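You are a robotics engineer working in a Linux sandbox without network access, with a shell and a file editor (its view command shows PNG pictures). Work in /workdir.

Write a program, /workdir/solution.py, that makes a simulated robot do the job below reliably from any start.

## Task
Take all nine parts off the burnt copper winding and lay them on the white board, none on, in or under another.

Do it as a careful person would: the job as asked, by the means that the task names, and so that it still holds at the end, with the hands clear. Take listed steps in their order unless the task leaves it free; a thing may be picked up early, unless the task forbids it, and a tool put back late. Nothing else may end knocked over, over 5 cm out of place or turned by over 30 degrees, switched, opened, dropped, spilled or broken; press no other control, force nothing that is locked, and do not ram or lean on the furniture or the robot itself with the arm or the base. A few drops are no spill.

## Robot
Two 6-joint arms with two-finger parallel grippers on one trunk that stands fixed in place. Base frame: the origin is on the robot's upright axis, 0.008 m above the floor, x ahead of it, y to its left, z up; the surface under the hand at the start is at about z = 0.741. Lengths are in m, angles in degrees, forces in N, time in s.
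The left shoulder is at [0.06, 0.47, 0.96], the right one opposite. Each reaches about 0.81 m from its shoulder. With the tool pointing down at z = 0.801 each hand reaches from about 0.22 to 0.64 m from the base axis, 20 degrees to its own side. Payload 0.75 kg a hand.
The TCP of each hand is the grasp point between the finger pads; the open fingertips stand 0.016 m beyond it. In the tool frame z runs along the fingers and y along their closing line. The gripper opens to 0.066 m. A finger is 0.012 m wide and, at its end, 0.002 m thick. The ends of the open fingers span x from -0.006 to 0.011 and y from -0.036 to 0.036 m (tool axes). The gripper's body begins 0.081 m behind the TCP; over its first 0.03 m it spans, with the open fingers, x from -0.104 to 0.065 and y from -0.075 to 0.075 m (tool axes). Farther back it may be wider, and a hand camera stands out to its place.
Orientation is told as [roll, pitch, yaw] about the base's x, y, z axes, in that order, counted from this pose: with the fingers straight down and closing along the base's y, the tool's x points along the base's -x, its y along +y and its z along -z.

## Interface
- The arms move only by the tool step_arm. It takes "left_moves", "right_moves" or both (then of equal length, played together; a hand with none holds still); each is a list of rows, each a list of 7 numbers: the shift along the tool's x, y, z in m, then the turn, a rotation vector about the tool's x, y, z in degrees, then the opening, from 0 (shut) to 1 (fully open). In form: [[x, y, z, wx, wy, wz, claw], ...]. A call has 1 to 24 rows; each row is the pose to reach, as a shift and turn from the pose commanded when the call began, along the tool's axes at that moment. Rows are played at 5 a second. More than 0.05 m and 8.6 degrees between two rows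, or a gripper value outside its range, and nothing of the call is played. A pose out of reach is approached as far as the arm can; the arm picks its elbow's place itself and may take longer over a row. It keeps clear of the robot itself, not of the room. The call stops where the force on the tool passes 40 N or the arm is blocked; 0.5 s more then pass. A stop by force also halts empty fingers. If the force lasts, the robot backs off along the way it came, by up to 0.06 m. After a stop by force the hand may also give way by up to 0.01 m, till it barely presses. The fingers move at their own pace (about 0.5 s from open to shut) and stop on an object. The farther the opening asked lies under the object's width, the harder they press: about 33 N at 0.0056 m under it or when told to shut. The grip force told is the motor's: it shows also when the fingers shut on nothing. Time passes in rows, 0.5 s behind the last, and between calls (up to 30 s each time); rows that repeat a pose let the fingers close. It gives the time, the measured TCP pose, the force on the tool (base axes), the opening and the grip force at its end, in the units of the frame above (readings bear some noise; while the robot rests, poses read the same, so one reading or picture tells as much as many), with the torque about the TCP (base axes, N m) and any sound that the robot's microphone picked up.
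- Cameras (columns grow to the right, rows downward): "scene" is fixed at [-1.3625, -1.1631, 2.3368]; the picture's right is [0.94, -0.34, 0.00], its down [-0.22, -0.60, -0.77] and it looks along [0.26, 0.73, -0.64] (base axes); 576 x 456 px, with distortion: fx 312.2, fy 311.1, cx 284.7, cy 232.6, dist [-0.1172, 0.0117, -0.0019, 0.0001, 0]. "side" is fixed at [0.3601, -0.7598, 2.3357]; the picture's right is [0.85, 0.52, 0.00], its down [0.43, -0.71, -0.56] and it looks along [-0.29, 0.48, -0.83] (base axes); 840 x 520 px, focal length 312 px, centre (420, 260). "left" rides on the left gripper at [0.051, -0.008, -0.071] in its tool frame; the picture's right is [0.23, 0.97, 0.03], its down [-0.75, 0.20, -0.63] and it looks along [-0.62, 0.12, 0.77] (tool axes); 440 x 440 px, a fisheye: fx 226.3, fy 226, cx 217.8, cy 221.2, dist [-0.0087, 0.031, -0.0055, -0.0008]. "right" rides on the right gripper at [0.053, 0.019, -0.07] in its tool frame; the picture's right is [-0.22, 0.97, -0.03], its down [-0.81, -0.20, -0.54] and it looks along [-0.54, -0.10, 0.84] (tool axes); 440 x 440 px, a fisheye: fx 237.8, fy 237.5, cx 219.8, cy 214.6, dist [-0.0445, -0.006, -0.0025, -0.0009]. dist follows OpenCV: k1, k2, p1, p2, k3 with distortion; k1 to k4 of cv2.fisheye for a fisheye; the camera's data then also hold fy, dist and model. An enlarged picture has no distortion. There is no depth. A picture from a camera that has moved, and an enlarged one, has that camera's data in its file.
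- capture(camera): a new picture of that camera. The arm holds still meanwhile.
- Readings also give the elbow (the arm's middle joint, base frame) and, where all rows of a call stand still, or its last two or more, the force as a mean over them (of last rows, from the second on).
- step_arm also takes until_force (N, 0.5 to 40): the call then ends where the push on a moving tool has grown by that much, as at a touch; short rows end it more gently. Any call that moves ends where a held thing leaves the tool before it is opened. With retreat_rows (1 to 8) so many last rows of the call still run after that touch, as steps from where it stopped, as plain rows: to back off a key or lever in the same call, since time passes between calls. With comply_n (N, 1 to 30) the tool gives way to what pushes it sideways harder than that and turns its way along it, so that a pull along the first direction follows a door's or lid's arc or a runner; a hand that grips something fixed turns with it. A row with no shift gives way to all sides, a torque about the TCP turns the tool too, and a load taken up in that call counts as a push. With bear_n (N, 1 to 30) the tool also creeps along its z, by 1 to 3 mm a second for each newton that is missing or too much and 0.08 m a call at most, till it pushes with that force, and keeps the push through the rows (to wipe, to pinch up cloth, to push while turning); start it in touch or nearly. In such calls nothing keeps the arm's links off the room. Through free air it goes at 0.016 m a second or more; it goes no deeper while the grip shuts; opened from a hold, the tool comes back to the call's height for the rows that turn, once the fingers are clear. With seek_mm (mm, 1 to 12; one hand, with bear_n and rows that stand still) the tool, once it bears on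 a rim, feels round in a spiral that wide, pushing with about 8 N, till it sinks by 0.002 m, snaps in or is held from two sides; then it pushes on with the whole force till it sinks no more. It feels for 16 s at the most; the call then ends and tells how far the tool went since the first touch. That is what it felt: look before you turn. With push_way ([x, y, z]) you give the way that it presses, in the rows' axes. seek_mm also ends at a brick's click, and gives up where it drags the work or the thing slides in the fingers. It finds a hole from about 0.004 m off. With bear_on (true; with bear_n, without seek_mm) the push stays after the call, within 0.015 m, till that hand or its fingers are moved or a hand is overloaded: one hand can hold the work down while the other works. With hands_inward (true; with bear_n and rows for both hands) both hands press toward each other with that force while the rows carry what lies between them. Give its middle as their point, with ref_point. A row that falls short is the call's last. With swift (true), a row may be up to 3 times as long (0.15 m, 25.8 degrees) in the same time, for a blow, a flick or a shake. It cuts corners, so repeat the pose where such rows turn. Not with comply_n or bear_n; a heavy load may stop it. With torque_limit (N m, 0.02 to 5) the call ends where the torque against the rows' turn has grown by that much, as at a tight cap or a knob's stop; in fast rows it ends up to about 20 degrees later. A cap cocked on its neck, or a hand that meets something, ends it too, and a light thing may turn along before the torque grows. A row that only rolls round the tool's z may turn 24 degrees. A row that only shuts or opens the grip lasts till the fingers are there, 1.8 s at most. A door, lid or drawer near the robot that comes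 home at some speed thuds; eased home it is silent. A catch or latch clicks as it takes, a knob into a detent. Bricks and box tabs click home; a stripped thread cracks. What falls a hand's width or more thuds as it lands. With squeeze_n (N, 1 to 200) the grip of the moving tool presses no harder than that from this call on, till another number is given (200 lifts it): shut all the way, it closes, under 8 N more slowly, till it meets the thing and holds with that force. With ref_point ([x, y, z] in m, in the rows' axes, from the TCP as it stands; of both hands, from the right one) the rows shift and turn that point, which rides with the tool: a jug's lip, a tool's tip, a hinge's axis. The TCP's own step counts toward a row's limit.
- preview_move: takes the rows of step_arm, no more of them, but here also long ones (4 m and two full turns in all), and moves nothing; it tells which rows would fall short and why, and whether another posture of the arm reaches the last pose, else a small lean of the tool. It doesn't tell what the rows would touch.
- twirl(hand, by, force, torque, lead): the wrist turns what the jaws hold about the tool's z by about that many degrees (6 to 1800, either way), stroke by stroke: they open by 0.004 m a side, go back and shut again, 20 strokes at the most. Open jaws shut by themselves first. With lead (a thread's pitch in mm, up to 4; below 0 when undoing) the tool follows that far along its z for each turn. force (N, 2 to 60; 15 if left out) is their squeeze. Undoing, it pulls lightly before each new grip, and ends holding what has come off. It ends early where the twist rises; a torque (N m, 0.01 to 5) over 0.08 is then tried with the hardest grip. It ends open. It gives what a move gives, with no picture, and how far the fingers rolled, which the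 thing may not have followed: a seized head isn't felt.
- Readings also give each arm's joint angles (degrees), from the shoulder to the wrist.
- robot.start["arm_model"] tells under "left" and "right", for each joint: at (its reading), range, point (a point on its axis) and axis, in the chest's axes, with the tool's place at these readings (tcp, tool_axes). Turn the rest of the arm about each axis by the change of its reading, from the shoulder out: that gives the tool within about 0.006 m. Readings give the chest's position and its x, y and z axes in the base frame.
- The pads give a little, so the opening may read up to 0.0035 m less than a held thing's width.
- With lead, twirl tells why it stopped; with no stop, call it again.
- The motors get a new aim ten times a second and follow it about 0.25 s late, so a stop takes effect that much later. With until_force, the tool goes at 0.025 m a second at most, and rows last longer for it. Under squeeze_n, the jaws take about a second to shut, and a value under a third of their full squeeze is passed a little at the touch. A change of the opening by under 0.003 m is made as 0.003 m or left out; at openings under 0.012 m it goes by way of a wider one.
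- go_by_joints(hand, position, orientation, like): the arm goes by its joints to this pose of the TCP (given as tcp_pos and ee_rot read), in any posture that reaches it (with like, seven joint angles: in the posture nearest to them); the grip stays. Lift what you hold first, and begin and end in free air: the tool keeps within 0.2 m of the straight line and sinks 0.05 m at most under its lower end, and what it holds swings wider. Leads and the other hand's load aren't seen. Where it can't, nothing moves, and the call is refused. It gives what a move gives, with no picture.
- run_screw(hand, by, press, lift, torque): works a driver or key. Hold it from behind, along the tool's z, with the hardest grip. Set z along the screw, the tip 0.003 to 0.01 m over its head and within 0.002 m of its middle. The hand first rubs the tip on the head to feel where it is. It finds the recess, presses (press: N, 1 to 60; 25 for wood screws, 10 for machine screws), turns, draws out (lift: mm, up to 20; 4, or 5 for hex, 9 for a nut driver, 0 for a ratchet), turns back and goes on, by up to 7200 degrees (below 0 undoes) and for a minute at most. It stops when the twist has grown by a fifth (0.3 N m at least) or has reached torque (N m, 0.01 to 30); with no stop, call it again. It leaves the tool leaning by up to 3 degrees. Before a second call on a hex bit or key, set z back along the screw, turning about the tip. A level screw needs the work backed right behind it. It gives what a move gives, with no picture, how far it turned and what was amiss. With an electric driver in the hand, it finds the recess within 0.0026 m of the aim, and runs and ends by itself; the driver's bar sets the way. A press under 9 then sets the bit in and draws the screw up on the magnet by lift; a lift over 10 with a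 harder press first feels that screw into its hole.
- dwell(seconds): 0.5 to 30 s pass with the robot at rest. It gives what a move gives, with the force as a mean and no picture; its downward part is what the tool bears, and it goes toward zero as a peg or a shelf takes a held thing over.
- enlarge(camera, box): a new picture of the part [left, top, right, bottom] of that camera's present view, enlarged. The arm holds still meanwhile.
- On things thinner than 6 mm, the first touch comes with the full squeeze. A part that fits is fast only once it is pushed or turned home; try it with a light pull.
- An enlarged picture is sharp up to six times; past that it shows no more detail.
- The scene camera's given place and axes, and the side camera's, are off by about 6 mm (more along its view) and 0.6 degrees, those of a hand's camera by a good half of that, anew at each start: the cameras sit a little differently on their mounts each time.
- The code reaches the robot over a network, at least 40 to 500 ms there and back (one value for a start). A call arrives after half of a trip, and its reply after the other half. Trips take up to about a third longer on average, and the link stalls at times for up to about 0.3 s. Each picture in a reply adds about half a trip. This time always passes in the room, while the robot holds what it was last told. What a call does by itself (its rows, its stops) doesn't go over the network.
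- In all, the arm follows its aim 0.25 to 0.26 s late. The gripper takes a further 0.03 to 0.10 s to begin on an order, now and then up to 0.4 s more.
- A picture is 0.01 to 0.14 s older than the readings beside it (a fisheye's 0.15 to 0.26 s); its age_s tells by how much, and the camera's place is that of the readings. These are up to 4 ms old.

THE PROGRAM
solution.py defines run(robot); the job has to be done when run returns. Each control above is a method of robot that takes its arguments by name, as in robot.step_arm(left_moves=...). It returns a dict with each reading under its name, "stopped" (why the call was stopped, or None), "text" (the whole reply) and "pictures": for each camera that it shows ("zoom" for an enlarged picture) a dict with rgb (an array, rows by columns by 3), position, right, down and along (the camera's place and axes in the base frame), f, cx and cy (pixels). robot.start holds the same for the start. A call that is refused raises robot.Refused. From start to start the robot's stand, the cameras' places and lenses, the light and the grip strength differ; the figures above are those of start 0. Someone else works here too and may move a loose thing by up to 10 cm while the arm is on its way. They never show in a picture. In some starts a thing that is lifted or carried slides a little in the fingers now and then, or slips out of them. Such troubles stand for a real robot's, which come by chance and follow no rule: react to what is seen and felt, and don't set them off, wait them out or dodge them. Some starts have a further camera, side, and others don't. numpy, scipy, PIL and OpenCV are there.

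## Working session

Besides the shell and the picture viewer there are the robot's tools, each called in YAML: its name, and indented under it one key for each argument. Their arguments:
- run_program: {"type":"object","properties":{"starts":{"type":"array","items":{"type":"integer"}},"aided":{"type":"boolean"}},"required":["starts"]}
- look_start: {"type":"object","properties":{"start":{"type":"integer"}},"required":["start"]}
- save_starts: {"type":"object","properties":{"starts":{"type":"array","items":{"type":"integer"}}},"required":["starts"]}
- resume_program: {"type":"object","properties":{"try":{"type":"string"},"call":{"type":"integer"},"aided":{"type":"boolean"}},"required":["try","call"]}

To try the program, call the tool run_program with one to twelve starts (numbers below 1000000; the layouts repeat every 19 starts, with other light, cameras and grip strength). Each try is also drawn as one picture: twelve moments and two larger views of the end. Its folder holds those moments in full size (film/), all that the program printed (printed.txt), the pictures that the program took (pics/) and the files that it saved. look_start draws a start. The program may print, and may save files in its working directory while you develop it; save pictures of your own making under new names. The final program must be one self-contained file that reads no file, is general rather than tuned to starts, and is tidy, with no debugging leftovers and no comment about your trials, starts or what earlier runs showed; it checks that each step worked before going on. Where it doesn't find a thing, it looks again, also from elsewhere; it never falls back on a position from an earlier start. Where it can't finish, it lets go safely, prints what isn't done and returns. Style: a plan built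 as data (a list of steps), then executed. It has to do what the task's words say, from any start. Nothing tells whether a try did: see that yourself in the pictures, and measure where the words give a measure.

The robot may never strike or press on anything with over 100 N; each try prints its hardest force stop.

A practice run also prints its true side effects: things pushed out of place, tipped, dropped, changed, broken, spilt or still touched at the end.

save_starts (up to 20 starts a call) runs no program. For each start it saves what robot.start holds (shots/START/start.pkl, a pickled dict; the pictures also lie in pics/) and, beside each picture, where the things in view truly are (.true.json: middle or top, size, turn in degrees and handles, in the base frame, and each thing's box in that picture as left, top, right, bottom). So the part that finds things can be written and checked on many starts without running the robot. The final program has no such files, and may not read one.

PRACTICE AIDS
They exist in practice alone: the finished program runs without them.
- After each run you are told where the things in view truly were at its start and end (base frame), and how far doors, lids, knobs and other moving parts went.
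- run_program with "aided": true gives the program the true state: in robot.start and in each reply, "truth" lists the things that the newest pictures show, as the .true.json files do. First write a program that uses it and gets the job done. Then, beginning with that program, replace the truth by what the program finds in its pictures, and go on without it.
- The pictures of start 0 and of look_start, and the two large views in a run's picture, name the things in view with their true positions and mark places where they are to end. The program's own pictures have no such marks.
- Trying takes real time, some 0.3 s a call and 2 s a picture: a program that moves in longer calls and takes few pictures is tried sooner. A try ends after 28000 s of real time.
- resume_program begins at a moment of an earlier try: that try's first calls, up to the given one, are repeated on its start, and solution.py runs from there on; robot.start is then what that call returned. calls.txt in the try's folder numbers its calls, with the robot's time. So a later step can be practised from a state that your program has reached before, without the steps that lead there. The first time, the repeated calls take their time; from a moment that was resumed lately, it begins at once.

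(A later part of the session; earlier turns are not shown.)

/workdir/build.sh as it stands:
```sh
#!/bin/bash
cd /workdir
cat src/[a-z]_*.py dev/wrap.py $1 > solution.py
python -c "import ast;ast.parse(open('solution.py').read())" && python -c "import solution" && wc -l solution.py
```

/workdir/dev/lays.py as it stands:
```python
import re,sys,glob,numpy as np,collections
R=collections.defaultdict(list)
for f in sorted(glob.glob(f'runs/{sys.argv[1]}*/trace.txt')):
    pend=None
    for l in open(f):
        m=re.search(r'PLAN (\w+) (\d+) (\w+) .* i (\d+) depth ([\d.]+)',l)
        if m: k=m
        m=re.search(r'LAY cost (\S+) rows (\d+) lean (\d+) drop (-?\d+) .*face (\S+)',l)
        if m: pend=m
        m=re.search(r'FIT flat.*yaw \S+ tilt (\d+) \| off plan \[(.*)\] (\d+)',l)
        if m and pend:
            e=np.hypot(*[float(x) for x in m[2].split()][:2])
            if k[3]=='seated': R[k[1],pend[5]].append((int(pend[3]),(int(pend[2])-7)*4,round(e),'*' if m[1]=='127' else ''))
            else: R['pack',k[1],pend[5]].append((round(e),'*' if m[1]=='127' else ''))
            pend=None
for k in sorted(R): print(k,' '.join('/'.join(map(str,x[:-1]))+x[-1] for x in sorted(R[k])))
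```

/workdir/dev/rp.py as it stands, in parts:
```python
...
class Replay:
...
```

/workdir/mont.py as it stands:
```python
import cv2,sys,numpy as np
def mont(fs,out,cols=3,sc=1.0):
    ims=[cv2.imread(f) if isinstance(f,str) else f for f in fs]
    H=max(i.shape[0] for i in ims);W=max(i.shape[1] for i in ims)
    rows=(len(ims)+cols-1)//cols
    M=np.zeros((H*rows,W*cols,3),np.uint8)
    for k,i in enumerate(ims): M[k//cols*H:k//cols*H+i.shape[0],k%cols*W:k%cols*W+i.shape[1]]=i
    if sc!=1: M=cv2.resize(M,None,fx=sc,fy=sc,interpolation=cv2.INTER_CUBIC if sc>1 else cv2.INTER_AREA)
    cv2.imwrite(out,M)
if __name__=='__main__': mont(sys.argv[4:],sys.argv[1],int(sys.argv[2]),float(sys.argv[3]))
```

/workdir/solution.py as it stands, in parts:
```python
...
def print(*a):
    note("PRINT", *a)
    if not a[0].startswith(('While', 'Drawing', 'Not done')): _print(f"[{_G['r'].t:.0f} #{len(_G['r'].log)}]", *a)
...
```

View /workdir/tmp/m.png

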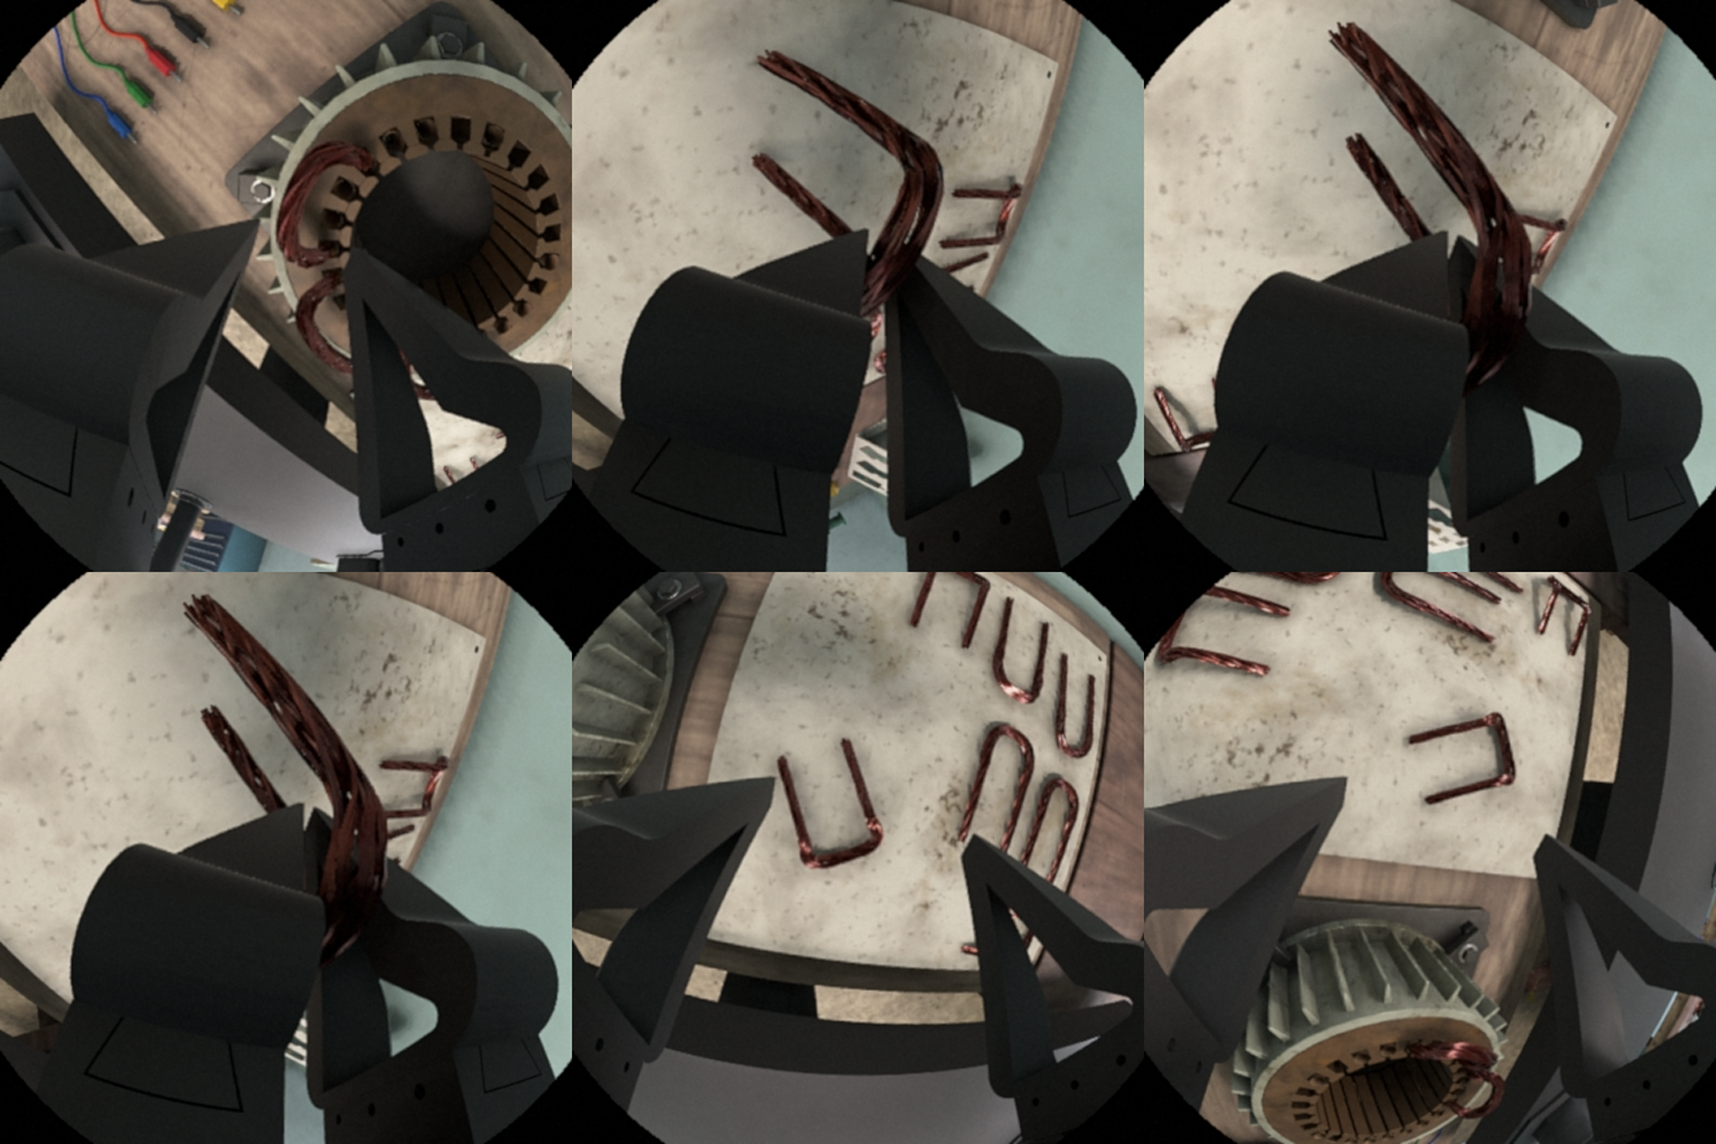

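```bash
cd /workdir && cat src/g_coils.py; cat dev/wrap.py
```

```text
# ---------------------------------------------------------------- finding the coils

SLIDING = np.array([MM, MM, 0, 0, 0, 1.2])
TUMBLING = np.array([MM, MM, MM, 1.5, 1.5, 1.5])
THINNEST = 2.4  # pixels of radius under which a wire no longer shows its colour
Fit = namedtuple("Fit", "score pose")


def best_fit(fits):
    return max(fits, key=lambda fit: fit.score)


def copper_depth(bench, view):
    """How many pixels deep each pixel lies within copper, which is redder than what it lies on;
    below zero outside it."""
    red, yellow = (cv2.GaussianBlur(hue, (0, 0), 0.7) for hue in view.hues())
    redness, square = red - 0.65 * yellow, np.ones((7, 7))

    def area(pose, outline):
        mask = np.zeros_like(view.free)
        view.fill(mask, carry(inverse(bench.camera(view)) @ pose, outline), 1, 1)
        return (mask & view.free) > 0

    ring = polar(bench.scale, np.arange(0, 360, 6))
    table, board = (area(bench.board, BOARD_EDGES.point * np.r_[2 * bench.board_half + more, 0])
                    for more in ((0.04, 0.8), 0))
    housing = area(bench.stator, np.vstack([FINS * ring, bench.scale * STATOR_EDGES.point[PLATE_EDGES]]))
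    ground = np.full_like(redness, 0.1)
    for surface in (table & ~board, board, housing):
        if surface.sum() > 300:
            ground[surface] = np.percentile(redness[surface], 30 if surface is housing else 50)
            ground[surface] += 0 if surface is board else 0.05
    excess = redness - cv2.dilate(ground, square)
    mask = excess > np.maximum(0.08, 0.3 * cv2.dilate(excess, square))
    core = area(bench.stator, CORE * ring)
    if core.any():  # the iron is reddish too
        mask[core] = red[core] > np.percentile(red[core], 45) + 0.13
    mask = cv2.morphologyEx(mask.astype(np.uint8), cv2.MORPH_CLOSE, np.ones((3, 3)))
    within, beyond = (cv2.distanceTransform(m, cv2.DIST_L2, 5) for m in (mask, 1 - mask))
    return cv2.GaussianBlur(within - beyond + 0.5 - mask, (0, 0), 0.8)


class Evidence:
    """What some pictures say about where one coil is. Copper that other coils explain does not count."""

    def __init__(self, bench, coil, views):
        self.bench, self.coil, self.views = bench, coil, views
        self.wire = coil.wire[::3]
        self.past_ends = coil.wire[[0, -1]] - 2.5 * coil.radius * Z
        held = [other.points for other in bench.coils if other is not coil and other.state == "held"]
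        self.unexplained = [self.mask_without(view, np.vstack([bench.copper(coil), *held])) for view in views]

    def mask_without(self, view, copper):
        mask = np.ones_like(view.free)
        for pixel, radius in zip(*self.discs(view, copper)):
            cv2.circle(mask, np.rint(pixel).astype(int).tolist(), int(1.3 * radius + 1.5), 0, -1)
        return mask

    def discs(self, view, points):
        """Where the wire would show at these points, and its radius there in pixels."""
        local = carry(inverse(self.bench.camera(view)), points)
        return view.pixels(local), view.focal[0] * self.coil.radius / np.linalg.norm(local, axis=-1)

    def depths(self, points):
        """For each picture, how deep the points lie in copper (in wire radii), and which of them it shows."""
        depths, seen = [], []
        for view, unexplained in zip(self.views, self.unexplained):
            pixels, radii = self.discs(view, points)
            depths.append(sample(view.copper, pixels) / radii)
            seen.append(self.bench.in_sight(view, points) & (radii > THINNEST)
                        & (sample(unexplained, pixels, cv2.INTER_NEAREST) > 0))
        return np.array(depths), np.array(seen)

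    def likeness(self, points, freedom=SLIDING):
        """How much each point looks like the middle of a wire. A wide red area says nothing, and in
        free space it takes two pictures to speak for a point."""
        depths, seen = self.depths(points)
        votes = np.interp(depths, (-6, -1, 0.4, 0.9, 1.6, 2.5), (-2, -1, 0.7, 1, 1, 0)) * seen
        doubted = 0.8 * np.maximum(votes.max(0), 0) if freedom is TUMBLING else 0
        return (votes.sum(0) - doubted) / (seen.sum(0) + 1)

    def score(self, poses, freedom):
        score = self.likeness(carry(poses, self.wire), freedom).mean(-1)
        score -= 0.15 * np.maximum(self.likeness(carry(poses, self.past_ends), freedom), 0).mean(-1)
        if freedom is TUMBLING:  # it has to rest on something, and not within it
            score -= 30 * np.maximum(np.abs(coil_room(self.bench, self.coil, poses)) - 4 * MM, 0)
        return score

    def refine(self, poses, freedom, steps=(6, 4, 3, 2, 1, 0.5)):
        """The best fit near these seeds."""
        size = np.count_nonzero(freedom)
        for step in steps:
            best = poses[np.argsort(-self.score(poses, freedom))[:int(10 + 2 * step * size)]]
            parents = np.resize(best, (150 * size, 4, 4))
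            motions = nudge(RANDOM.normal(size=(len(parents), 6)) * freedom * step)
            poses = np.vstack([best, about(carry(parents, self.wire).mean(1), motions) @ parents])
        return best_fit(map(Fit, self.score(poses, freedom), poses))

    def verdict(self, pose, pictures=1):
        """The share of the coil that so many pictures would show at this pose, and how much of what
        they show there is copper."""
        depths, seen = self.depths(carry(pose, self.coil.wire))
        return (seen.sum(0) >= pictures).mean(), ((depths > -0.2) & seen).sum() / max(seen.sum(), 1)

    def confirms(self, pose, share, pictures=1):
        shown, agreeing = self.verdict(pose, pictures)
        return shown >= share and agreeing > 0.9 and self.likeness(carry(pose, self.past_ends)).min() < 0.2

    def refutes(self, pose):
        shown, agreeing = self.verdict(pose)
        return shown >= 0.3 and agreeing < 0.6

    def seeds(self, points, turns, freedom):
        """Poses with these orientations that put the wire through those points that look most like it."""
        likeness = self.likeness(points, freedom)
        anchors = points[likeness >= min(max(0.45 * likeness.max(), np.sort(likeness)[-1500]), likeness.max())]
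        poses = turns @ frame(origin=-RANDOM.choice(self.coil.wire, len(turns)))
        return frame(origin=RANDOM.choice(anchors, len(turns))) @ poses

    def fit_nearby(self):
        return self.refine(self.coil.pose[None], SLIDING, (1.5, 1.2, 0.8, 0.4))

    def fit_seated(self):
        """The best fit with the legs in their slots."""
        rises = np.arange(0, LEG_DEPTH, 2 * MM) * self.bench.scale
        poses = shift(z=rises) @ self.coil.seat
        return best_fit(map(Fit, self.score(poses, SLIDING) + 0.08 * (rises == 0), poses))

    def fit_lying(self, everywhere):
        """The best fit at rest on the board, either near the coil's last pose or all over the board."""
        bench, coil, fits = self.bench, self.coil, []
        points = np.stack(grid(*(np.arange(-half, half, 4 * MM) for half in bench.board_half), coil.radius), 1)
        for rest in bench.board @ coil.rests:
            if everywhere:
                turns = turn(Z, RANDOM.uniform(0, 360, 6000)) @ frame(rest[:3, :3])
                seeds = self.seeds(carry(bench.board, points), turns, SLIDING)
            else:
                seeds = turn(Z, [heading(*coil.pose[1::-1, 2]) - heading(*rest[1::-1, 2])]) @ rest
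                seeds[:, :3, 3] = place(coil.pose)
            seeds[:, 2, 3] = rest[2, 3]
            score, pose = self.refine(seeds, SLIDING)
            fits.append(Fit(score + 0.02 * np.sign(pose[2, 0] * coil.pose[2, 0]), pose))
        return best_fit(fits)

    def fit_anywhere(self, hints):
        """The best fit in any pose on or near the stator and the board."""
        bench, table = self.bench, self.bench.state[TABLE]
        spans = np.arange(-0.3, 0.3, 0.006), np.arange(-0.5, 0.5, 0.006), np.arange(0.006, 0.22, 0.008)
        points = np.stack(grid(*spans), 1) + np.r_[(place(bench.stator) + place(bench.board))[:2] / 2, table]
        points = points[(np.linalg.norm((points - place(bench.stator))[:, :2], axis=1) < 0.26)
                        | (board_margin(bench, points[:, None]) > -0.1) & (points[:, 2] < table + 0.08)]
        turns = frame(Rotation.from_quat(RANDOM.normal(size=(30000, 4))).as_matrix())
        seeds = self.seeds(points[clearance(bench, points, self.coil) > 0], turns, TUMBLING)
        return best_fit(self.refine(part, TUMBLING, (8, 6, 4, 3, 2, 1.5, 1, 0.5))
                        for part in (*np.array(hints)[:, None], *np.split(seeds, 3)))


def locate(bench, coil):
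    """Seeks a lost coil in the pictures taken since: in its slots, lying on the board, or in any pose.
    Such a pose counts only once a further picture has led to it again."""
    evidence = Evidence(bench, coil, coil.views)
    if not coil.drawn:
        trace("seat", coil, *evidence.fit_seated(), evidence)
        coil.state, coil.last_pose = "seated", evidence.fit_seated().pose
        return
    for everywhere in (False, True):
        score, pose = evidence.fit_lying(everywhere)
        trace("wide" if everywhere else "flat", coil, score, pose, evidence)
        free = board_margin(bench, coil.outline(pose)) > -0.02 and coil_room(bench, coil, pose) > -3 * MM
        if free and score > 0.25 and evidence.confirms(pose, 0.6):
            coil.state, coil.last_pose = "lying", pose
            return
    if len(coil.views) > 2:
        score, pose = evidence.fit_anywhere([pose, coil.pose, coil.seat])
        trace("free", coil, score, pose, evidence)
        if score > 0.1 and evidence.confirms(pose, 0.3, pictures=2):
            again = np.linalg.norm(carry(pose, coil.wire)[coil.crown] - coil.points[coil.crown]) < 6 * MM
            if again and Evidence(bench, coil, coil.views[-1:]).verdict(pose)[0] > 0.2:
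                coil.state = "astray"
            coil.last_pose = pose


def track(bench, view):
    """Checks the loose coils against a new picture; one that is no longer in its place counts as lost."""
    for coil in bench.coils:
        if coil.loose and unit(place(bench.camera(view)) - coil.points.mean(0))[2] > 0.55:
            evidence = Evidence(bench, coil, [view])
            if evidence.refutes(coil.pose) and evidence.refutes(evidence.fit_nearby().pose):
                trace("gone", coil, 0, coil.pose, evidence)
                coil.lose(view)


def confirm(bench, coil, views, share):
    """Tells whether the pictures show at least this share of a lying coil, about where it was.
    If so its pose is refined; if not it counts as lost."""
    evidence = Evidence(bench, coil, views)
    pose = evidence.fit_nearby().pose
    trace("near", coil, 0, pose, evidence)
    if evidence.confirms(pose, share):
        coil.last_pose = pose
    else:
        coil.lose(*views)
    return coil.state == "lying"


# ================= development wrapper
import pickle, time, traceback
np.set_printoptions(precision=1, suppress=True, linewidth=220)
_OUT = []
_G = {}
def note(*a):
    _OUT.append(f"[{_G['r'].t:6.1f} #{len(_G['r'].log)}] " + " ".join(str(x) for x in a))
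    if _G.get('echo'): _print(_OUT[-1])
_print = print
def print(*a):
    note("PRINT", *a)
    if not a[0].startswith(('While', 'Drawing', 'Not done')): _print(f"[{_G['r'].t:.0f} #{len(_G['r'].log)}]", *a)
class _Spy:
    def __init__(s, r):
        s.r, s.start, s.Refused, s.log, s.t, s.truth = r, r.start, r.Refused, [], 0, r.start.get('truth')
    def _call(s, name, k):
        if len(s.log) > 650: raise RuntimeError('too long')
        rep = getattr(s.r, name)(**k)
        s.log.append((name, k, {a: ({c: {x: y for x, y in p.items() if x != 'rgb'} for c, p in b.items()} if a == 'pictures' else b) for a, b in rep.items()}))
        s.t = rep.get('t', s.t)
        if name == 'capture': s.truth = rep.get('truth')
        if name == 'step_arm':
            h = 'left' if 'left_moves' in k else 'right'
            fn = [f.name for f in traceback.extract_stack() if f.name in ('go', 'slide', 'settle', 'set_opening', 'pick', 'lay', 'recover')]
            arm = [a for a in _G['b'].arms if a.side == h][0]
            e = (np.array(rep[h + '_tcp_pos']) - place(arm.tool(arm.aim))) * 1000
            note('   ', '.'.join(fn), h[0], len(k[h + '_moves']), 'p', np.rint(np.array(rep[h + '_tcp_pos']) * 1000).astype(int), 'e', e, 'F', rep[h + '_ft_force'], 'w', round(rep[h + '_gripper_width'] * 1000, 1), rep.get('heard') or '', rep['stopped'] or '')
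        return rep
    def step_arm(s, **k): return s._call('step_arm', k)
    def capture(s, **k): return s._call('capture', k)
    def enlarge(s, **k): return s._call('enlarge', k)
    def dwell(s, **k): return s._call('dwell', k)
def _centre(coil, pose):
    w = coil.wire
    return carry(pose, ((w.min(0) + w.max(0)) / 2)[None])[0]
def _say(coil, pose):
    c = _centre(coil, pose); s = f"c {c*1000} dir {heading(pose[1,2],pose[0,2]):.0f} tilt {180-lean(pose):.0f} face {pose[2,0]:.2f}"
    T = [t for t in (_G['r'].truth or []) if 'coil' in t['name']]
    if T:
        t = min(T, key=lambda t: np.linalg.norm(c - t['centre']))
        s += f" | true {t['name'][:5]} d {(c - t['centre'])*1000} yaw {t['yaw']} tilt {t['tilt']}"
    return s
_SNAP = []
def trace(kind, coil, score, pose, ev):
    verdict = ev.verdict(pose); b = coil.bench
    note(' FIT', kind, coil.layer, coil.angle, len(ev.views), f"score {score:.2f} shown {verdict[0]:.2f} agree {verdict[1]:.2f}", _say(coil, pose),
         '| off plan', (_centre(coil, pose) - _centre(coil, coil.pose)) * 1000, round(float(np.linalg.norm(between(pose, coil.pose)[1]))))
    _SNAP.append(dict(call=len(_G['r'].log), kind=kind, coil=b.coils.index(coil), state=b.state.copy(), pose=pose, score=score,
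                      coils=[(c.state, c.last_pose, c.drawn) for c in b.coils], views=[(v.call, v.play.copy(), v.width) for v in ev.views]))
def _hook(name, after):
    f = globals()[name]
    def g(*a, **k):
        t = time.process_time(); r = f(*a, **k); after(r, time.process_time() - t, *a); return r
    globals()[name] = g
def _pt(r, dt, b, c):
    arm, hold = r; close = hold.close; bar = carry(inverse(hold.grip), c.wire[[hold.index]])[0]; tool = c.pose @ hold.grip
    note('PLAN', c.layer, c.angle, c.state, 'close' if close else '', arm.side, 'i', hold.index, 'depth', round(16 - bar[2] * 1000, 1), 'lean', round(lean(tool)), 'beta', round(np.degrees(np.arcsin(hold.grip[:3, 2] @ c.tangents[hold.index]))), b.joints(arm, tool), f"{dt:.1f}s")
_hook('plan_transfer', _pt)
def _pl(L, dt, b, arm, hold, fp):
    if traceback.extract_stack()[-3].name == 'lay' and L:
        c = hold.coil; bar = carry(inverse(hold.grip), c.wire[[hold.index]])
        note(' LAY cost', round(L.cost, 1), 'rows', len(L.path), 'lean', round(lean(L.path[-1])), 'drop', round((carry(L.path[-1], bar)[0, 2] - carry(L.pose, c.wire)[hold.index, 2]) * 1000), _centre(c, L.pose) * 1000, 'face', round(L.pose[2, 0], 1), b.joints(arm, L.path[-1]))
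_hook('plan_laying', _pl)
_hook('look', lambda v, dt, b, arm: note('  look', arm.side, v.aligned, {k: len(m.chosen) for k, m in v.matches.items()}, 'play', v.play * (1000, 1000, 1000, 1, 1, 1), f"{dt:.1f}s"))
_hook('photograph', lambda v, dt, arm: setattr(v, 'call', len(_G['r'].log)))
def _st(r, dt, b, *a):
    note('STATE', r, place(b.stator) * 1000, b.state[STATOR_YAW].round(1), round(b.scale, 3), place(b.board) * 1000, b.state[BOARD_YAW].round(1), b.board_half * 2000, b.state[10:16], b.state[16:19] * 1000, b.state[22:28], b.state[28:31] * 1000, f"{dt:.1f}s")
_hook('recognise', _st); _hook('measure_work', _st)
_init = Bench.__init__
def _binit(s, r): _G['b'] = s; _init(s, r)
Bench.__init__ = _binit
_run = run
def run(robot):
    _G['r'] = _Spy(robot)
    try: _run(_G['r'])
    except RuntimeError as e: _print(e)
    finally:
        if not _G.get('echo'):
            for c in _G['b'].coils: note('END', c.layer, c.angle, c.state, _say(c, c.pose))
            open('trace.txt', 'w').write("\n".join(_OUT) + "\n")
            pickle.dump(_SNAP, open('snap.pkl', 'wb'))
            pickle.dump((robot.start, _G['r'].log), open('log.pkl', 'wb'))
```

```bash
cd /workdir && cat src/d_vision.py; cat dev/snap.py; cat dev/t16.py
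```

```text
# ---------------------------------------------------------------- pictures

def sample(image, pixels, method=cv2.INTER_LINEAR):
    """The image's values at any array of pixel positions; zero beyond its border."""
    flat = np.clip(pixels, -99, 9999).astype(np.float32).reshape(-1, 2)
    block = np.resize(flat, (len(flat) // 512 + 1, 512, 2))
    values = cv2.remap(image, block, None, method).reshape((-1,) + image.shape[2:])
    return values[:len(flat)].reshape(pixels.shape[:-1] + image.shape[2:])


class View:
    """One picture of a hand camera, with the edges of known things that were matched in it."""

    def __init__(self, arm, picture):
        self.arm, self.width = arm, arm.width
        self.joints = arm.joints(camera_pose(picture) @ inverse(arm.mount))
        self.focal = np.array([picture["f"], picture.get("fy", picture["f"])])
        self.centre = np.array([picture["cx"], picture["cy"]])
        self.fisheye = picture.get("model") == "fisheye"
        self.distortion = np.r_[1, picture.get("dist", np.zeros(4))[:4 if self.fisheye else 2]][::-1]
        self.rgb = cv2.GaussianBlur(np.asarray(picture["rgb"], np.float32), (0, 0), 0.7)
        self.edges = {"fingers": finger_edges(self.width), "stator": STATOR_EDGES, "board": BOARD_EDGES}
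        self.matches, self.aligned, self.copper = {}, False, None
        self.play = np.zeros(6)  # what the arm's calibration leaves unexplained in this picture
        self.lit = np.zeros(self.rgb.shape[:2], np.uint8)
        size = self.lit.shape[1]
        cv2.circle(self.lit, (size // 2, self.lit.shape[0] // 2), int(size * (0.525 if self.fisheye else 2)), 1, -1)
        self.mask_hand(arm.mount, 14)

    def pixels(self, points):
        """Where points, given in the camera's axes, show in the picture."""
        off_axis = np.hypot(points[..., 0], points[..., 1]) + 1e-12
        angle = np.minimum(np.arctan2(off_axis, points[..., 2]), 1.4)
        radius = angle if self.fisheye else np.tan(angle)
        radius = radius * np.polyval(self.distortion, radius ** 2)
        return points[..., :2] * (radius / off_axis)[..., None] * self.focal + self.centre

    def fill(self, mask, points, value, border=0):
        """Paints the convex outline of points, given in the camera's axes, into a mask."""
        hull = cv2.convexHull(np.rint(self.pixels(points)).astype(np.int32))
        cv2.fillConvexPoly(mask, hull, value)
        cv2.polylines(mask, [hull], True, value, 2 * border + 1)

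    def mask_hand(self, mount, border):
        self.free = self.lit.copy()
        rail = np.stack(grid((-0.1, -0.02), np.linspace(-0.07, 0.07, 5), -0.066), 1)
        for part in (*np.split(finger_points(self.width), 2), *(rail[[i, i + 1, i + 5, i + 6]] for i in range(4))):
            self.fill(self.free, carry(inverse(mount), part), 0, border)

    def hues(self):
        """Log ratios of red to green and of green to blue, with the grey fingers as neutral."""
        x, side, y, z = grid(0.012, (1, -1), np.linspace(0.018, 0.024, 6), np.linspace(-0.035, -0.02, 6))
        skin = np.stack([x, side * (y + self.width / 2), z], 1)
        pixels = self.pixels(carry(inverse(self.arm.mount), skin))
        grey = np.median(sample(self.rgb, pixels[sample(self.lit, pixels) > 0]), axis=0) + 1
        level = np.log(self.rgb * (grey.mean() / grey) + 4)
        return level[..., 0] - level[..., 1], level[..., 1] - level[..., 2]

    def profiles(self, part, chosen, pose, reach):
        """Pixels and normals of the chosen edge points, and how much the picture looks like such an
        edge at each half pixel along the normal, up to `reach` pixels either way."""
        point, along, bright, colour, groove = (column[chosen] for column in self.edges[part])
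        at, ahead, aside = (self.pixels(carry(pose, point + 1e-4 * step)) for step in (0, along, bright))
        tangent = unit(ahead - at)
        normal = tangent[:, ::-1] * (1, -1)
        normal *= np.sign(((aside - at) * normal).sum(1))[:, None]
        line = at[:, None] + np.arange(-reach - 3, reach + 3.1, 0.5)[:, None] * normal[:, None]
        values = sum(sample(self.rgb, line + step * tangent[:, None]) for step in (-1.2, 0, 1.2)) / 3 + 10
        if part == "board":  # only a step down from white counts
            values = 1 + np.minimum(values / np.median(values.max(1), axis=0), 1.1) ** 3
        valid = sample(self.lit if part == "fingers" else self.free, line, cv2.INTER_NEAREST)

        def offset(array, steps):
            return array[:, 6 + steps:array.shape[1] - 6 + steps]

        def contrast(a, b):
            return ((offset(values, a) - offset(values, b)) * weights).sum(-1)

        weights = colour[:, None] / offset(cv2.blur(values, (21, 1)), 0)
        response = np.where(groove[:, None], np.minimum(contrast(6, 0), contrast(-6, 0)), contrast(2, -2))
        return at, normal, response * offset(valid, 6) * offset(valid, -6)


# ---------------------------------------------------------------- the bench and its calibration

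TABLE, STATOR_X, STATOR_Y, STATOR_YAW, SCALE, BOARD_X, BOARD_Y, BOARD_YAW, BOARD_LENGTH, BOARD_WIDTH = range(10)
ARM_ERRORS = {"left": slice(10, 22), "right": slice(22, 34)}  # six joint offsets, then the camera's mount
SPREAD = np.array([0.02, 0.02, 0.02, 6, 0.06, 0.02, 0.02, 5, 0.008, 0.008]
                  + 2 * [0.8, 1.0, 1.0, 2.5, 2.2, 4.0, 0.0035, 0.0035, 0.004, 0.5, 0.5, 0.5])
PLAY_SPREAD = np.array([0.0018, 0.0018, 0.0018, 0.5, 0.5, 0.8])
Match = namedtuple("Match", "chosen pixel normal")


class Bench:
    """What is known of the work: one estimate of the stator, the board and both arms' errors, fitted
    to the edges in the pictures, and where each coil is."""

    def __init__(self, robot):
        self.robot = robot
        self.arms = [Arm(robot, side) for side in ARM_ERRORS]
        self.deck_top = robot.start["chest position"][2] - DECK_BELOW_CHEST
        self.coils = [Coil(self, *seat) for seat in SEATS]
        self.forget()

    def forget(self):
        self.prior = np.zeros(len(SPREAD))
        self.prior[[TABLE, SCALE, BOARD_LENGTH, BOARD_WIDTH]] = 0.741, 1, *BOARD_SIZE
        self.state, self.covariance = self.prior.copy(), np.diag(SPREAD ** 2)
        self.views, self.found = [], []

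    def guess(self, indices, values):
        self.prior[indices] = self.state[indices] = values

    @property
    def scale(self):
        return self.state[SCALE]

    @property
    def stator(self):
        return self.part_pose("stator", self.state)

    @property
    def board(self):
        return self.part_pose("board", self.state)

    @property
    def board_half(self):
        return self.state[[BOARD_LENGTH, BOARD_WIDTH]] / 2

    @staticmethod
    def part_pose(part, state):
        s = state.T
        if part == "stator":
            return shift(s[STATOR_X], s[STATOR_Y], s[TABLE] + HEIGHT * s[SCALE]) @ turn(Z, s[STATOR_YAW])
        return shift(s[BOARD_X], s[BOARD_Y], s[TABLE] + BOARD_THICKNESS) @ turn(Z, s[BOARD_YAW])

    def offsets(self, arm):
        return self.state[ARM_ERRORS[arm.side]][:6]

    def joints(self, arm, tool):
        """The joint readings at which the tool truly has this pose."""
        return arm.joints(tool) - self.offsets(arm)

    def tool(self, arm):
        return arm.tool(arm.read_joints + self.offsets(arm))

    def mount(self, arm, state):
        return arm.mount @ nudge(state[..., ARM_ERRORS[arm.side]][..., 6:])

    def camera(self, view, state=None):
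        """The camera's true pose; a state given here has the view's play appended."""
        state = np.r_[self.state, view.play] if state is None else state
        tool = view.arm.tool(view.joints + state[..., ARM_ERRORS[view.arm.side]][..., :6])
        return tool @ nudge(state[..., -6:]) @ self.mount(view.arm, state)

    def project(self, view, points):
        return view.pixels(carry(inverse(self.camera(view)), points))

    def in_camera(self, view, part):
        """The map from a part's edge model to the camera, and its slope by state and play."""
        steps = 1e-3 * np.r_[SPREAD, PLAY_SPREAD]
        states = np.r_[self.state, view.play] + np.vstack([0 * steps, np.diag(steps)])
        if part == "fingers":
            poses = inverse(self.mount(view.arm, states))
        else:
            poses = inverse(self.camera(view, states)) @ self.part_pose(part, states)
            sizes = [SCALE] * 3 if part == "stator" else [BOARD_LENGTH, BOARD_WIDTH, BOARD_WIDTH]
            poses[:, :3, :3] *= states[:, None, sizes]
        return poses[0], (poses[1:] - poses[0]) / steps[:, None, None]

    def residuals(self, view, part, match):
        """How far the matched pixels lie off the model's edges, and the slope of that."""
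        pose, slopes = self.in_camera(view, part)
        model = view.edges[part].point[match.chosen]
        points = carry(pose, model)
        pixels = view.pixels(points)
        gradient = np.stack([((view.pixels(points + 1e-6 * axis) - pixels) * match.normal).sum(1) / 1e-6
                             for axis in (X, Y, Z)], 1)
        return ((match.pixel - pixels) * match.normal).sum(1), (carry(slopes, model) * gradient).sum(-1).T

    def in_sight(self, view, points):
        """Which points are in the picture, hidden neither by the hand, the stator nor the robot's deck."""
        eye = place(self.camera(view))
        seen = sample(view.free, self.project(view, points), cv2.INTER_NEAREST) > 0
        ray = eye - points
        climb = np.maximum(ray[..., 2], 1e-6)
        seen &= points[..., 0] + ray[..., 0] * np.clip((self.deck_top - points[..., 2]) / climb, 0, 1) > DECK_FRONT + 0.008
        if "stator" in self.found:
            local = points - place(self.stator)
            flat, way = local[..., :2], ray[..., :2]
            to_top = np.clip(-local[..., 2] / climb, 0, 1)
            nearest = np.clip(-(flat * way).sum(-1) / ((way ** 2).sum(-1) + 1e-9), 0, to_top)
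            start, top, passing = (np.linalg.norm(flat + way * np.expand_dims(t, -1), axis=-1) / self.scale
                                   for t in (0, to_top, nearest))
            seen &= (local[..., 2] > -MM) | np.where(start < BORE + MM, top < BORE - MM, passing > FINS)
        return seen

    def visible_edges(self, view, part):
        model, camera = view.edges[part], self.camera(view)
        if part == "fingers":
            return np.arange(len(model.point))
        points = carry(camera @ self.in_camera(view, part)[0], model.point)
        seen = self.in_sight(view, points) & (points[:, 0] > DECK_FRONT + DECK_SHADOW)
        ray = unit(place(camera) - points)
        if "stator" in self.found:
            inward = unit((place(self.stator) - points)[:, :2])
            seen &= ~model.groove | ((inward * unit(ray[:, :2])).sum(1) > 0.5)
            copper = self.copper()[::2] - points[:, None]
            along = np.maximum((copper * ray[:, None]).sum(-1), 0)
            seen &= (np.linalg.norm(copper - along[..., None] * ray[:, None], axis=-1) > 0.009).all(1)
        return np.flatnonzero(seen)

    def copper(self, without=None):
        """Points along the coils that are known, leaving out the legs in the slots."""
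        parts = [coil.points[(coil.line[:, 2] > 0) | (coil.state != "seated")] for coil in self.coils
                 if coil is not without and (coil.loose or coil.state == "seated")]
        return np.vstack([np.zeros((1, 3)), *parts])

    def search(self, views, parts, reach=40):
        """Moves the estimate, within its uncertainty, to where most edges agree with the pictures."""
        count, responses, slopes = len(SPREAD), [], []
        root = np.diag(np.r_[SPREAD, PLAY_SPREAD])
        root[:count, :count] = np.linalg.cholesky(self.covariance)
        for view, part in product(views, parts):
            chosen = self.visible_edges(view, part)
            if len(chosen):
                at, normal, response = view.profiles(part, chosen, self.in_camera(view, part)[0], reach)
                responses.append(np.tanh(3 * np.maximum(response - 0.05, 0)))
                slopes.append(self.residuals(view, part, Match(chosen, at, normal))[1] @ root)
        if not responses:
            return
        response = np.vstack(responses).astype(np.float32)
        left, gains, right = np.linalg.svd(np.vstack(slopes), full_matrices=False)
        typical = gains / np.sqrt(len(response))
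        used = typical > 0.2
        effect, rows = (left * gains)[:, used].T, np.arange(len(response))
        trials = 1.2 * RANDOM.normal(size=(int(min(1000 * (1 + typical[0]), 12000)), used.sum()))
        for blur, step in ((17, 3), (13, 2), (9, 1.5), (7, 1), (5, 0.7), (5, 0.5), (3, 0.3), (3, 0.3)):
            wide = cv2.blur(cv2.dilate(response, np.ones((1, blur))), (blur, 1))
            wide -= wide.mean(1, keepdims=True)
            wide[:, [0, -1]] = 0
            columns = np.clip(np.rint(2 * (trials @ effect + reach)).astype(int), 0, wide.shape[1] - 1)
            best = trials[np.argsort(0.5 * (trials ** 2).sum(1) - wide[rows, columns].sum(1))[:100]]
            noise = RANDOM.normal(size=(1500, used.sum())) * np.minimum(0.4, step / typical[used])
            trials = np.vstack([best, np.repeat(best, 15, 0) + noise])
        change = root @ right[used].T @ best[0]
        self.state += change[:count]
        for view in views:
            view.play += change[count:]

    def match(self, view, part, reach):
        """Pairs the part's edge points with the strongest edge near each; gives how many it sought."""
        view.matches.pop(part, None)
        chosen = self.visible_edges(view, part)
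        if len(chosen):
            at, normal, response = view.profiles(part, chosen, self.in_camera(view, part)[0], reach)
            peak = np.clip(response.argmax(1), 1, response.shape[1] - 2)
            before, top, after = (response[np.arange(len(chosen)), peak + step] for step in (-1, 0, 1))
            good = (top > 0.1) & (top >= before) & (top >= after)
            offset = (peak + 0.5 * (before - after) / np.minimum(before - 2 * top + after, -1e-6)) / 2 - reach
            view.matches[part] = Match(chosen[good], (at + offset[:, None] * normal)[good], normal[good])
        return len(chosen)

    def adjust(self, softness=0.7):
        """One robust least-squares step over all matched edges."""
        count, eliminated = len(SPREAD), []
        normal, pull = np.diag(SPREAD ** -2), (self.prior - self.state) / SPREAD ** 2
        for view in self.views:
            h = np.diag(np.r_[np.zeros(count), PLAY_SPREAD ** -2])
            g = np.r_[np.zeros(count), -view.play / PLAY_SPREAD ** 2]
            for part, match in view.matches.items():
                error, slope = self.residuals(view, part, match)
                weighted = slope.T * 0.7 / (1 + (error / softness) ** 2)
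                h, g = h + weighted @ slope, g + weighted @ error
            own = np.linalg.solve(h[count:, count:], np.c_[h[count:, :count], g[count:]])
            normal += h[:count, :count] - h[:count, count:] @ own[:, :-1]
            pull += g[:count] - h[:count, count:] @ own[:, -1]
            eliminated.append(own)
        covariance = np.linalg.inv(normal)
        self.covariance = (covariance + covariance.T) / 2
        change = self.covariance @ pull
        self.state += change
        for view, own in zip(self.views, eliminated):
            view.play += own[:, -1] - own[:, :-1] @ change

    def align(self, views, parts):
        """Fits the estimate to these parts in these pictures, and tells whether they agree with it.
        If they do not, the estimate stays as it was."""
        self.views += [view for view in views if view not in self.views]
        before = self.state.copy(), self.covariance, [view.play.copy() for view in self.views]
        self.search(views, parts)
        for reach, softness in ((5, 3.0), (4, 1.5), (3, 0.7)):
            sought = sum(self.match(view, part, reach) for view, part in product(views, parts))
            self.adjust(softness)
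            self.adjust(softness)
        agreeing = sum((np.abs(self.residuals(view, part, view.matches[part])[0]) < 1.2).sum()
                       for view, part in product(views, parts) if part in view.matches)
        if agreeing >= max(15, 0.55 * sought):
            return True
        self.state, self.covariance, plays = before
        for view, play in zip(self.views, plays):
            view.play = play
        for view, part in product(views, parts):
            view.matches.pop(part, None)
        return False

"""rebuild a bench from a snapshot with the present src"""
from rp import *
load_src(globals())
np.set_printoptions(precision=1,suppress=True,linewidth=200)
_R={}
def snaps(d): return pickle.load(open(d+'/snap.pkl','rb'))
def build(d,sn):
    if d not in _R: _R.clear();_R[d]=Replay(d)
    r=_R[d];b=Bench(r);b.state=sn['state'].copy();b.found=['stator','board']
    for c,(st,p,dr) in zip(b.coils,sn['coils']): c.state,c.last_pose,c.drawn=st.replace('flat','lying'),p,dr
    V=[]
    for call,play,w in sn['views']:
        rep=r.reply(call-1);side=r.log[call-1][1]['camera'];a=[a for a in b.arms if a.side==side][0]
        a.reading=dict(a.reading,**{side+'_gripper_width':w})
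        v=View(a,rep['pictures'][side]);v.play=play;v.call=call;v.truth=rep.get('truth');v.raw=rep['pictures'][side]['rgb']
        v.mask_hand(b.mount(a,b.state),4);v.copper=copper_depth(b,v);V.append(v)
    c=b.coils[sn['coil']];c.views=V
    return b,c,V
def find(d,call,coil=None):
    return [s for s in snaps(d) if s['call']==call and coil in (None,s['coil'])][-1]
def crop(b,c,v,pose,size=260,half=.1,mask=False):
    P=carry(pose,c.wire);m=P.mean(0);px=b.project(v,m[None])[0];h=min(half*v.focal[0]/np.linalg.norm(place(b.camera(v))-m),200)
    sc=size/2/h;M=np.array([[sc,0,size/2-sc*px[0]],[0,sc,size/2-sc*px[1]]])
    src=np.clip(v.raw[...,::-1]*1.15,0,255).astype(np.uint8)
    if mask: src=cv2.cvtColor(((v.copper>0)*v.free*200+70*(1-v.free)).astype(np.uint8),cv2.COLOR_GRAY2BGR)
    im=cv2.warpAffine(src,M,(size,size),flags=cv2.INTER_CUBIC)
    for o in b.coils:
        if o is c or o.state!='lost':
            for p in b.project(v,P if o is c else o.points[(o.line[:,2]>0)|(o.state!='seated')][::2]): cv2.circle(im,np.rint(M@np.r_[p,1]).astype(int).tolist(),0,(0,255,0) if o is c else (255,255,0),-1)
    cv2.putText(im,str(v.call),(2,14),0,.5,(255,0,0));return im
if __name__=='__main__':
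    ims=[];run=sys.argv[1]
    for a in sys.argv[2:]:
        s,call,*k=map(int,a.split(':'));d=f'runs/{run}_start{s}';sn=find(d,call,*k);b,c,V=build(d,sn)
        for v in V[-int(os.environ.get('N',3)):]:
            ims.append(crop(b,c,v,sn['pose']))
            if os.environ.get('M'): ims.append(crop(b,c,v,sn['pose'],mask=True))
    mont(ims,'tmp/m.png',min(len(ims),6))
from snap import *
def centre(c): w=c.wire;return carry(c.pose,((w.min(0)+w.max(0))/2)[None])[0]
LOG=[]
def trace(kind,coil,score,pose,ev): LOG.append((kind,round(float(score),2),*np.round(ev.verdict(pose),2).tolist()))
import snap;snap.trace=trace
for d in sorted(glob.glob(f'runs/{sys.argv[1]}*')):
    n=0;sc=[];t=time.time()
    for sn in snaps(d):
        if sn['kind']=='flat' and len(sn['views'])==2:
            b,c,V=build(d,sn);LOG.clear();locate(b,c);n+=1
            T=min([t for t in V[-1].truth+V[0].truth if 'coil' in t['name']],key=lambda t:np.linalg.norm(centre(c)-t['centre']))
            if c.state!='lying' or np.linalg.norm(centre(c)-T['centre'])>.014 or abs(180-lean(c.pose)-T['tilt'])>6: print(d,sn['call'],c,c.state,LOG,(centre(c)-T['centre'])*1000,round(180-lean(c.pose)),T['tilt'])
            else: sc.append(LOG[-1][1:])
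    print(d,n,np.min(sc,0).tolist(),np.median(sc,0).tolist(),round((time.time()-t)/n,1),flush=True)
```

```bash
cd /workdir && cat dev/rp.py; ./build.sh; diff solution.py runs/008_start9/solution.py && echo same; grep -h PRINT runs/008_start{2,6,7,8,10,11,13,14,15}/trace.txt | cut -c1-200; python dev/lays.py 008 | tail -30 | cut -c1-200
```

```text
"""replay helpers"""
import sys,pickle,glob,time,re,os;sys.path.insert(0,'/workdir/dev');sys.path.insert(0,'/workdir')
import numpy as np,cv2
from mont import mont
class Stop(Exception): pass
class Replay:
    class Refused(Exception): pass
    def __init__(s,d,upto=10**9):
        s.start,s.log=pickle.load(open(d+'/log.pkl','rb'));s.i=0;s.upto=upto
        s.files=[f for f in sorted(glob.glob(d+'/pics/*.png'),key=lambda f:int(os.path.basename(f).split('_')[0])) if not os.path.basename(f).startswith('000_')]
        s.fileof={i:f for i,f in zip([i for i,e in enumerate(s.log) if e[0] in('capture','enlarge')],s.files)}
    def reply(s,i):
        n,k,r=s.log[i]
        if i in s.fileof: r=dict(r,pictures={c:dict(p,rgb=cv2.imread(s.fileof[i])[...,::-1].copy()) for c,p in r['pictures'].items()})
        return r
    def _n(s,name,k):
        if s.i>=min(s.upto,len(s.log)): raise Stop
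        assert s.log[s.i][0]==name and s.log[s.i][1].keys()==k.keys(),('diverged',s.i)
        s.i+=1;return s.reply(s.i-1)
    def step_arm(s,**k): return s._n('step_arm',k)
    def capture(s,**k): return s._n('capture',k)
    def enlarge(s,**k): return s._n('enlarge',k)
    def dwell(s,**k): return s._n('dwell',k)
def load_src(g,pat='[a-z]'):
    for f in sorted(glob.glob(f'/workdir/src/{pat}_*.py')): exec(compile(open(f).read(),f,'exec'),g)
    g.setdefault('trace',lambda *a:None)
def replay(d,upto,g):
    """runs the try's own program up to a call; leaves its names in g"""
    exec(compile(open(d+'/solution.py').read(),d+'/solution.py','exec'),g)
    g['_print']=lambda *a:None;g['_G']['echo']=1
    try: g['run'](Replay(d,upto))
    except Stop: pass
    import builtins;g['print']=g['_print']=builtins.print
    return g['_G']['b']
def views(g,b,r,upto=10**9):
    for i,(n,k,rep) in enumerate(r.log[:upto]):
        if n=='step_arm':
            for a in b.arms:
                if a.side+'_moves' in k: a.reading=rep
        if n=='capture':
            a=[a for a in b.arms if a.side==k['camera']][0];v=g['View'](a,r.reply(i)['pictures'][a.side]);v.call=i+1;yield v
def draw(g,b,v,gain=1.2):
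    im=np.clip(v.rgb[...,::-1]*gain,0,255).astype(np.uint8).copy()
    for c in b.coils:
        for p in b.project(v,c.points[::2] if c.state!='seated' else c.points[c.line[:,2]>0]): cv2.circle(im,np.rint(p).astype(int).tolist(),0,dict(seated=(255,255,0),flat=(0,255,0),lying=(0,255,0),astray=(0,255,255),held=(255,0,255),lost=(255,0,0))[c.state],-1)
    return im
1679 solution.py
same
[ 762.2 #390] PRINT All nine coils lie apart on the board.
[ 552.1 #293] PRINT While trying to tidy the board: the coils do not yet lie well.
[ 820.6 #427] PRINT All nine coils lie apart on the board.
[ 772.4 #402] PRINT While trying to check the board: not all coils lay well, so the board needs another look.
[ 782.1 #408] PRINT All nine coils lie apart on the board.
[ 725.5 #396] PRINT All nine coils lie apart on the board.
[ 763.2 #380] PRINT All nine coils lie apart on the board.
[ 147.8 #64] PRINT While trying to tidy the board: stopped in row 12 (right hand): the held thing left the tool; the commanded pose is now the measured one.
[ 838.9 #404] PRINT All nine coils lie apart on the board.
[ 736.2 #395] PRINT All nine coils lie apart on the board.
[ 197.3 #96] PRINT While trying to tidy the board: the upper coil from 210 degrees is no longer where it was.
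[ 773.9 #392] PRINT All nine coils lie apart on the board.
[ 288.6 #143] PRINT While trying to tidy the board: stopped in row 7 (right hand): the held thing left the tool; the commanded pose is now the measured one.
[ 765.4 #395] PRINT All nine coils lie apart on the board.
('lower', '-1.0') 7/28/1 13/28/4 20/12/1 20/12/1 20/12/3 20/28/3 20/28/4 20/28/7 21/0/1 21/12/2 26/28/5 27/12/2 27/12/5 27/12/5 28/0/4 33/12/3 33/12/3 33/12/4 33/12/9 34/0/0 34/0/4 34/0/4 34/0/6 34/0/
('lower', '1.0') 16/44/4 31/28/3
('pack', 'lower', '-1.0') 1 1 1 1 1 1 1 1 1 1 1 2 2 2 2 2 2 2 2 2 2 3 3 3 3 3 3 3 4 4 4 5 5 5 6 6 6 8 9 11*
('pack', 'lower', '0.8') 17
('pack', 'upper', '-1.0') 1 1 1 1 2 2 2 2 3 4 4 4 5 29
('pack', 'upper', '1.0') 1 1 1 1 1 1 2 2 2 2 2 2 2 2 2 2 3 3 3 3 3 3 4 4 4 5 5 5 5
('upper', '-1.0') 33/0/5 34/0/5 34/0/5 34/12/2 34/12/6 41/0/5 41/0/6 41/0/7 41/0/7 41/0/7 42/0/2 42/0/3 42/0/9
('upper', '1.0') 32/12/2 33/0/1 33/28/1 40/0/3 40/0/3 40/0/7 40/12/1 40/12/2 40/12/3 40/12/3 40/12/4 40/12/5 40/12/5 40/12/8 40/28/4 41/0/3 41/0/3 41/0/4 41/0/4 41/0/5 41/12/1 41/12/1 41/12/1 41/12/4 
```

```bash
cd /workdir && cat > dev/held.py <<'E'
"""replays tries and saves the looks taken with a coil in the hand"""
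from rp import *
for d in sys.argv[1:]:
    g={};out=[]
    exec(compile(open(d+'/solution.py').read(),d+'/solution.py','exec'),g)
    g['_print']=lambda *a:None;g['_G']['echo']=1
    f=g['look']
    def look(b,arm):
        v=f(b,arm)
        if arm.hold:
            out.append(dict(call=v.call,kind='held',coil=b.coils.index(arm.hold.coil),state=b.state.copy(),grip=arm.hold.grip,index=arm.hold.index,close=arm.hold.close,
              coils=[(c.state,c.last_pose,c.drawn) for c in b.coils],views=[(v.call,v.play.copy(),v.width)]))
        return v
    g['look']=look;t=time.time()
    try: g['run'](Replay(d))
    except (Stop,AssertionError) as e: print(d,'ended',repr(e))
    pickle.dump(out,open(d+'/held.pkl','wb'));print(d,len(out),round(time.time()-t),flush=True)
E
export OMP_NUM_THREADS=1 OPENBLAS_NUM_THREADS=1
(python dev/held.py runs/008_start{9,2,6,7,8} > tmp/h1.txt 2>&1 &  python dev/held.py runs/008_start{10,11,13,14,15} > tmp/h2.txt 2>&1; wait); cat tmp/h1.txt tmp/h2.txt
```

```text
runs/008_start9 39 70
runs/008_start2 17 51
runs/008_start6 19 45
runs/008_start7 17 55
runs/008_start8 17 49
runs/008_start10 17 52
runs/008_start11 17 52
runs/008_start13 17 47
runs/008_start14 17 59
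runs/008_start15 17 52
```

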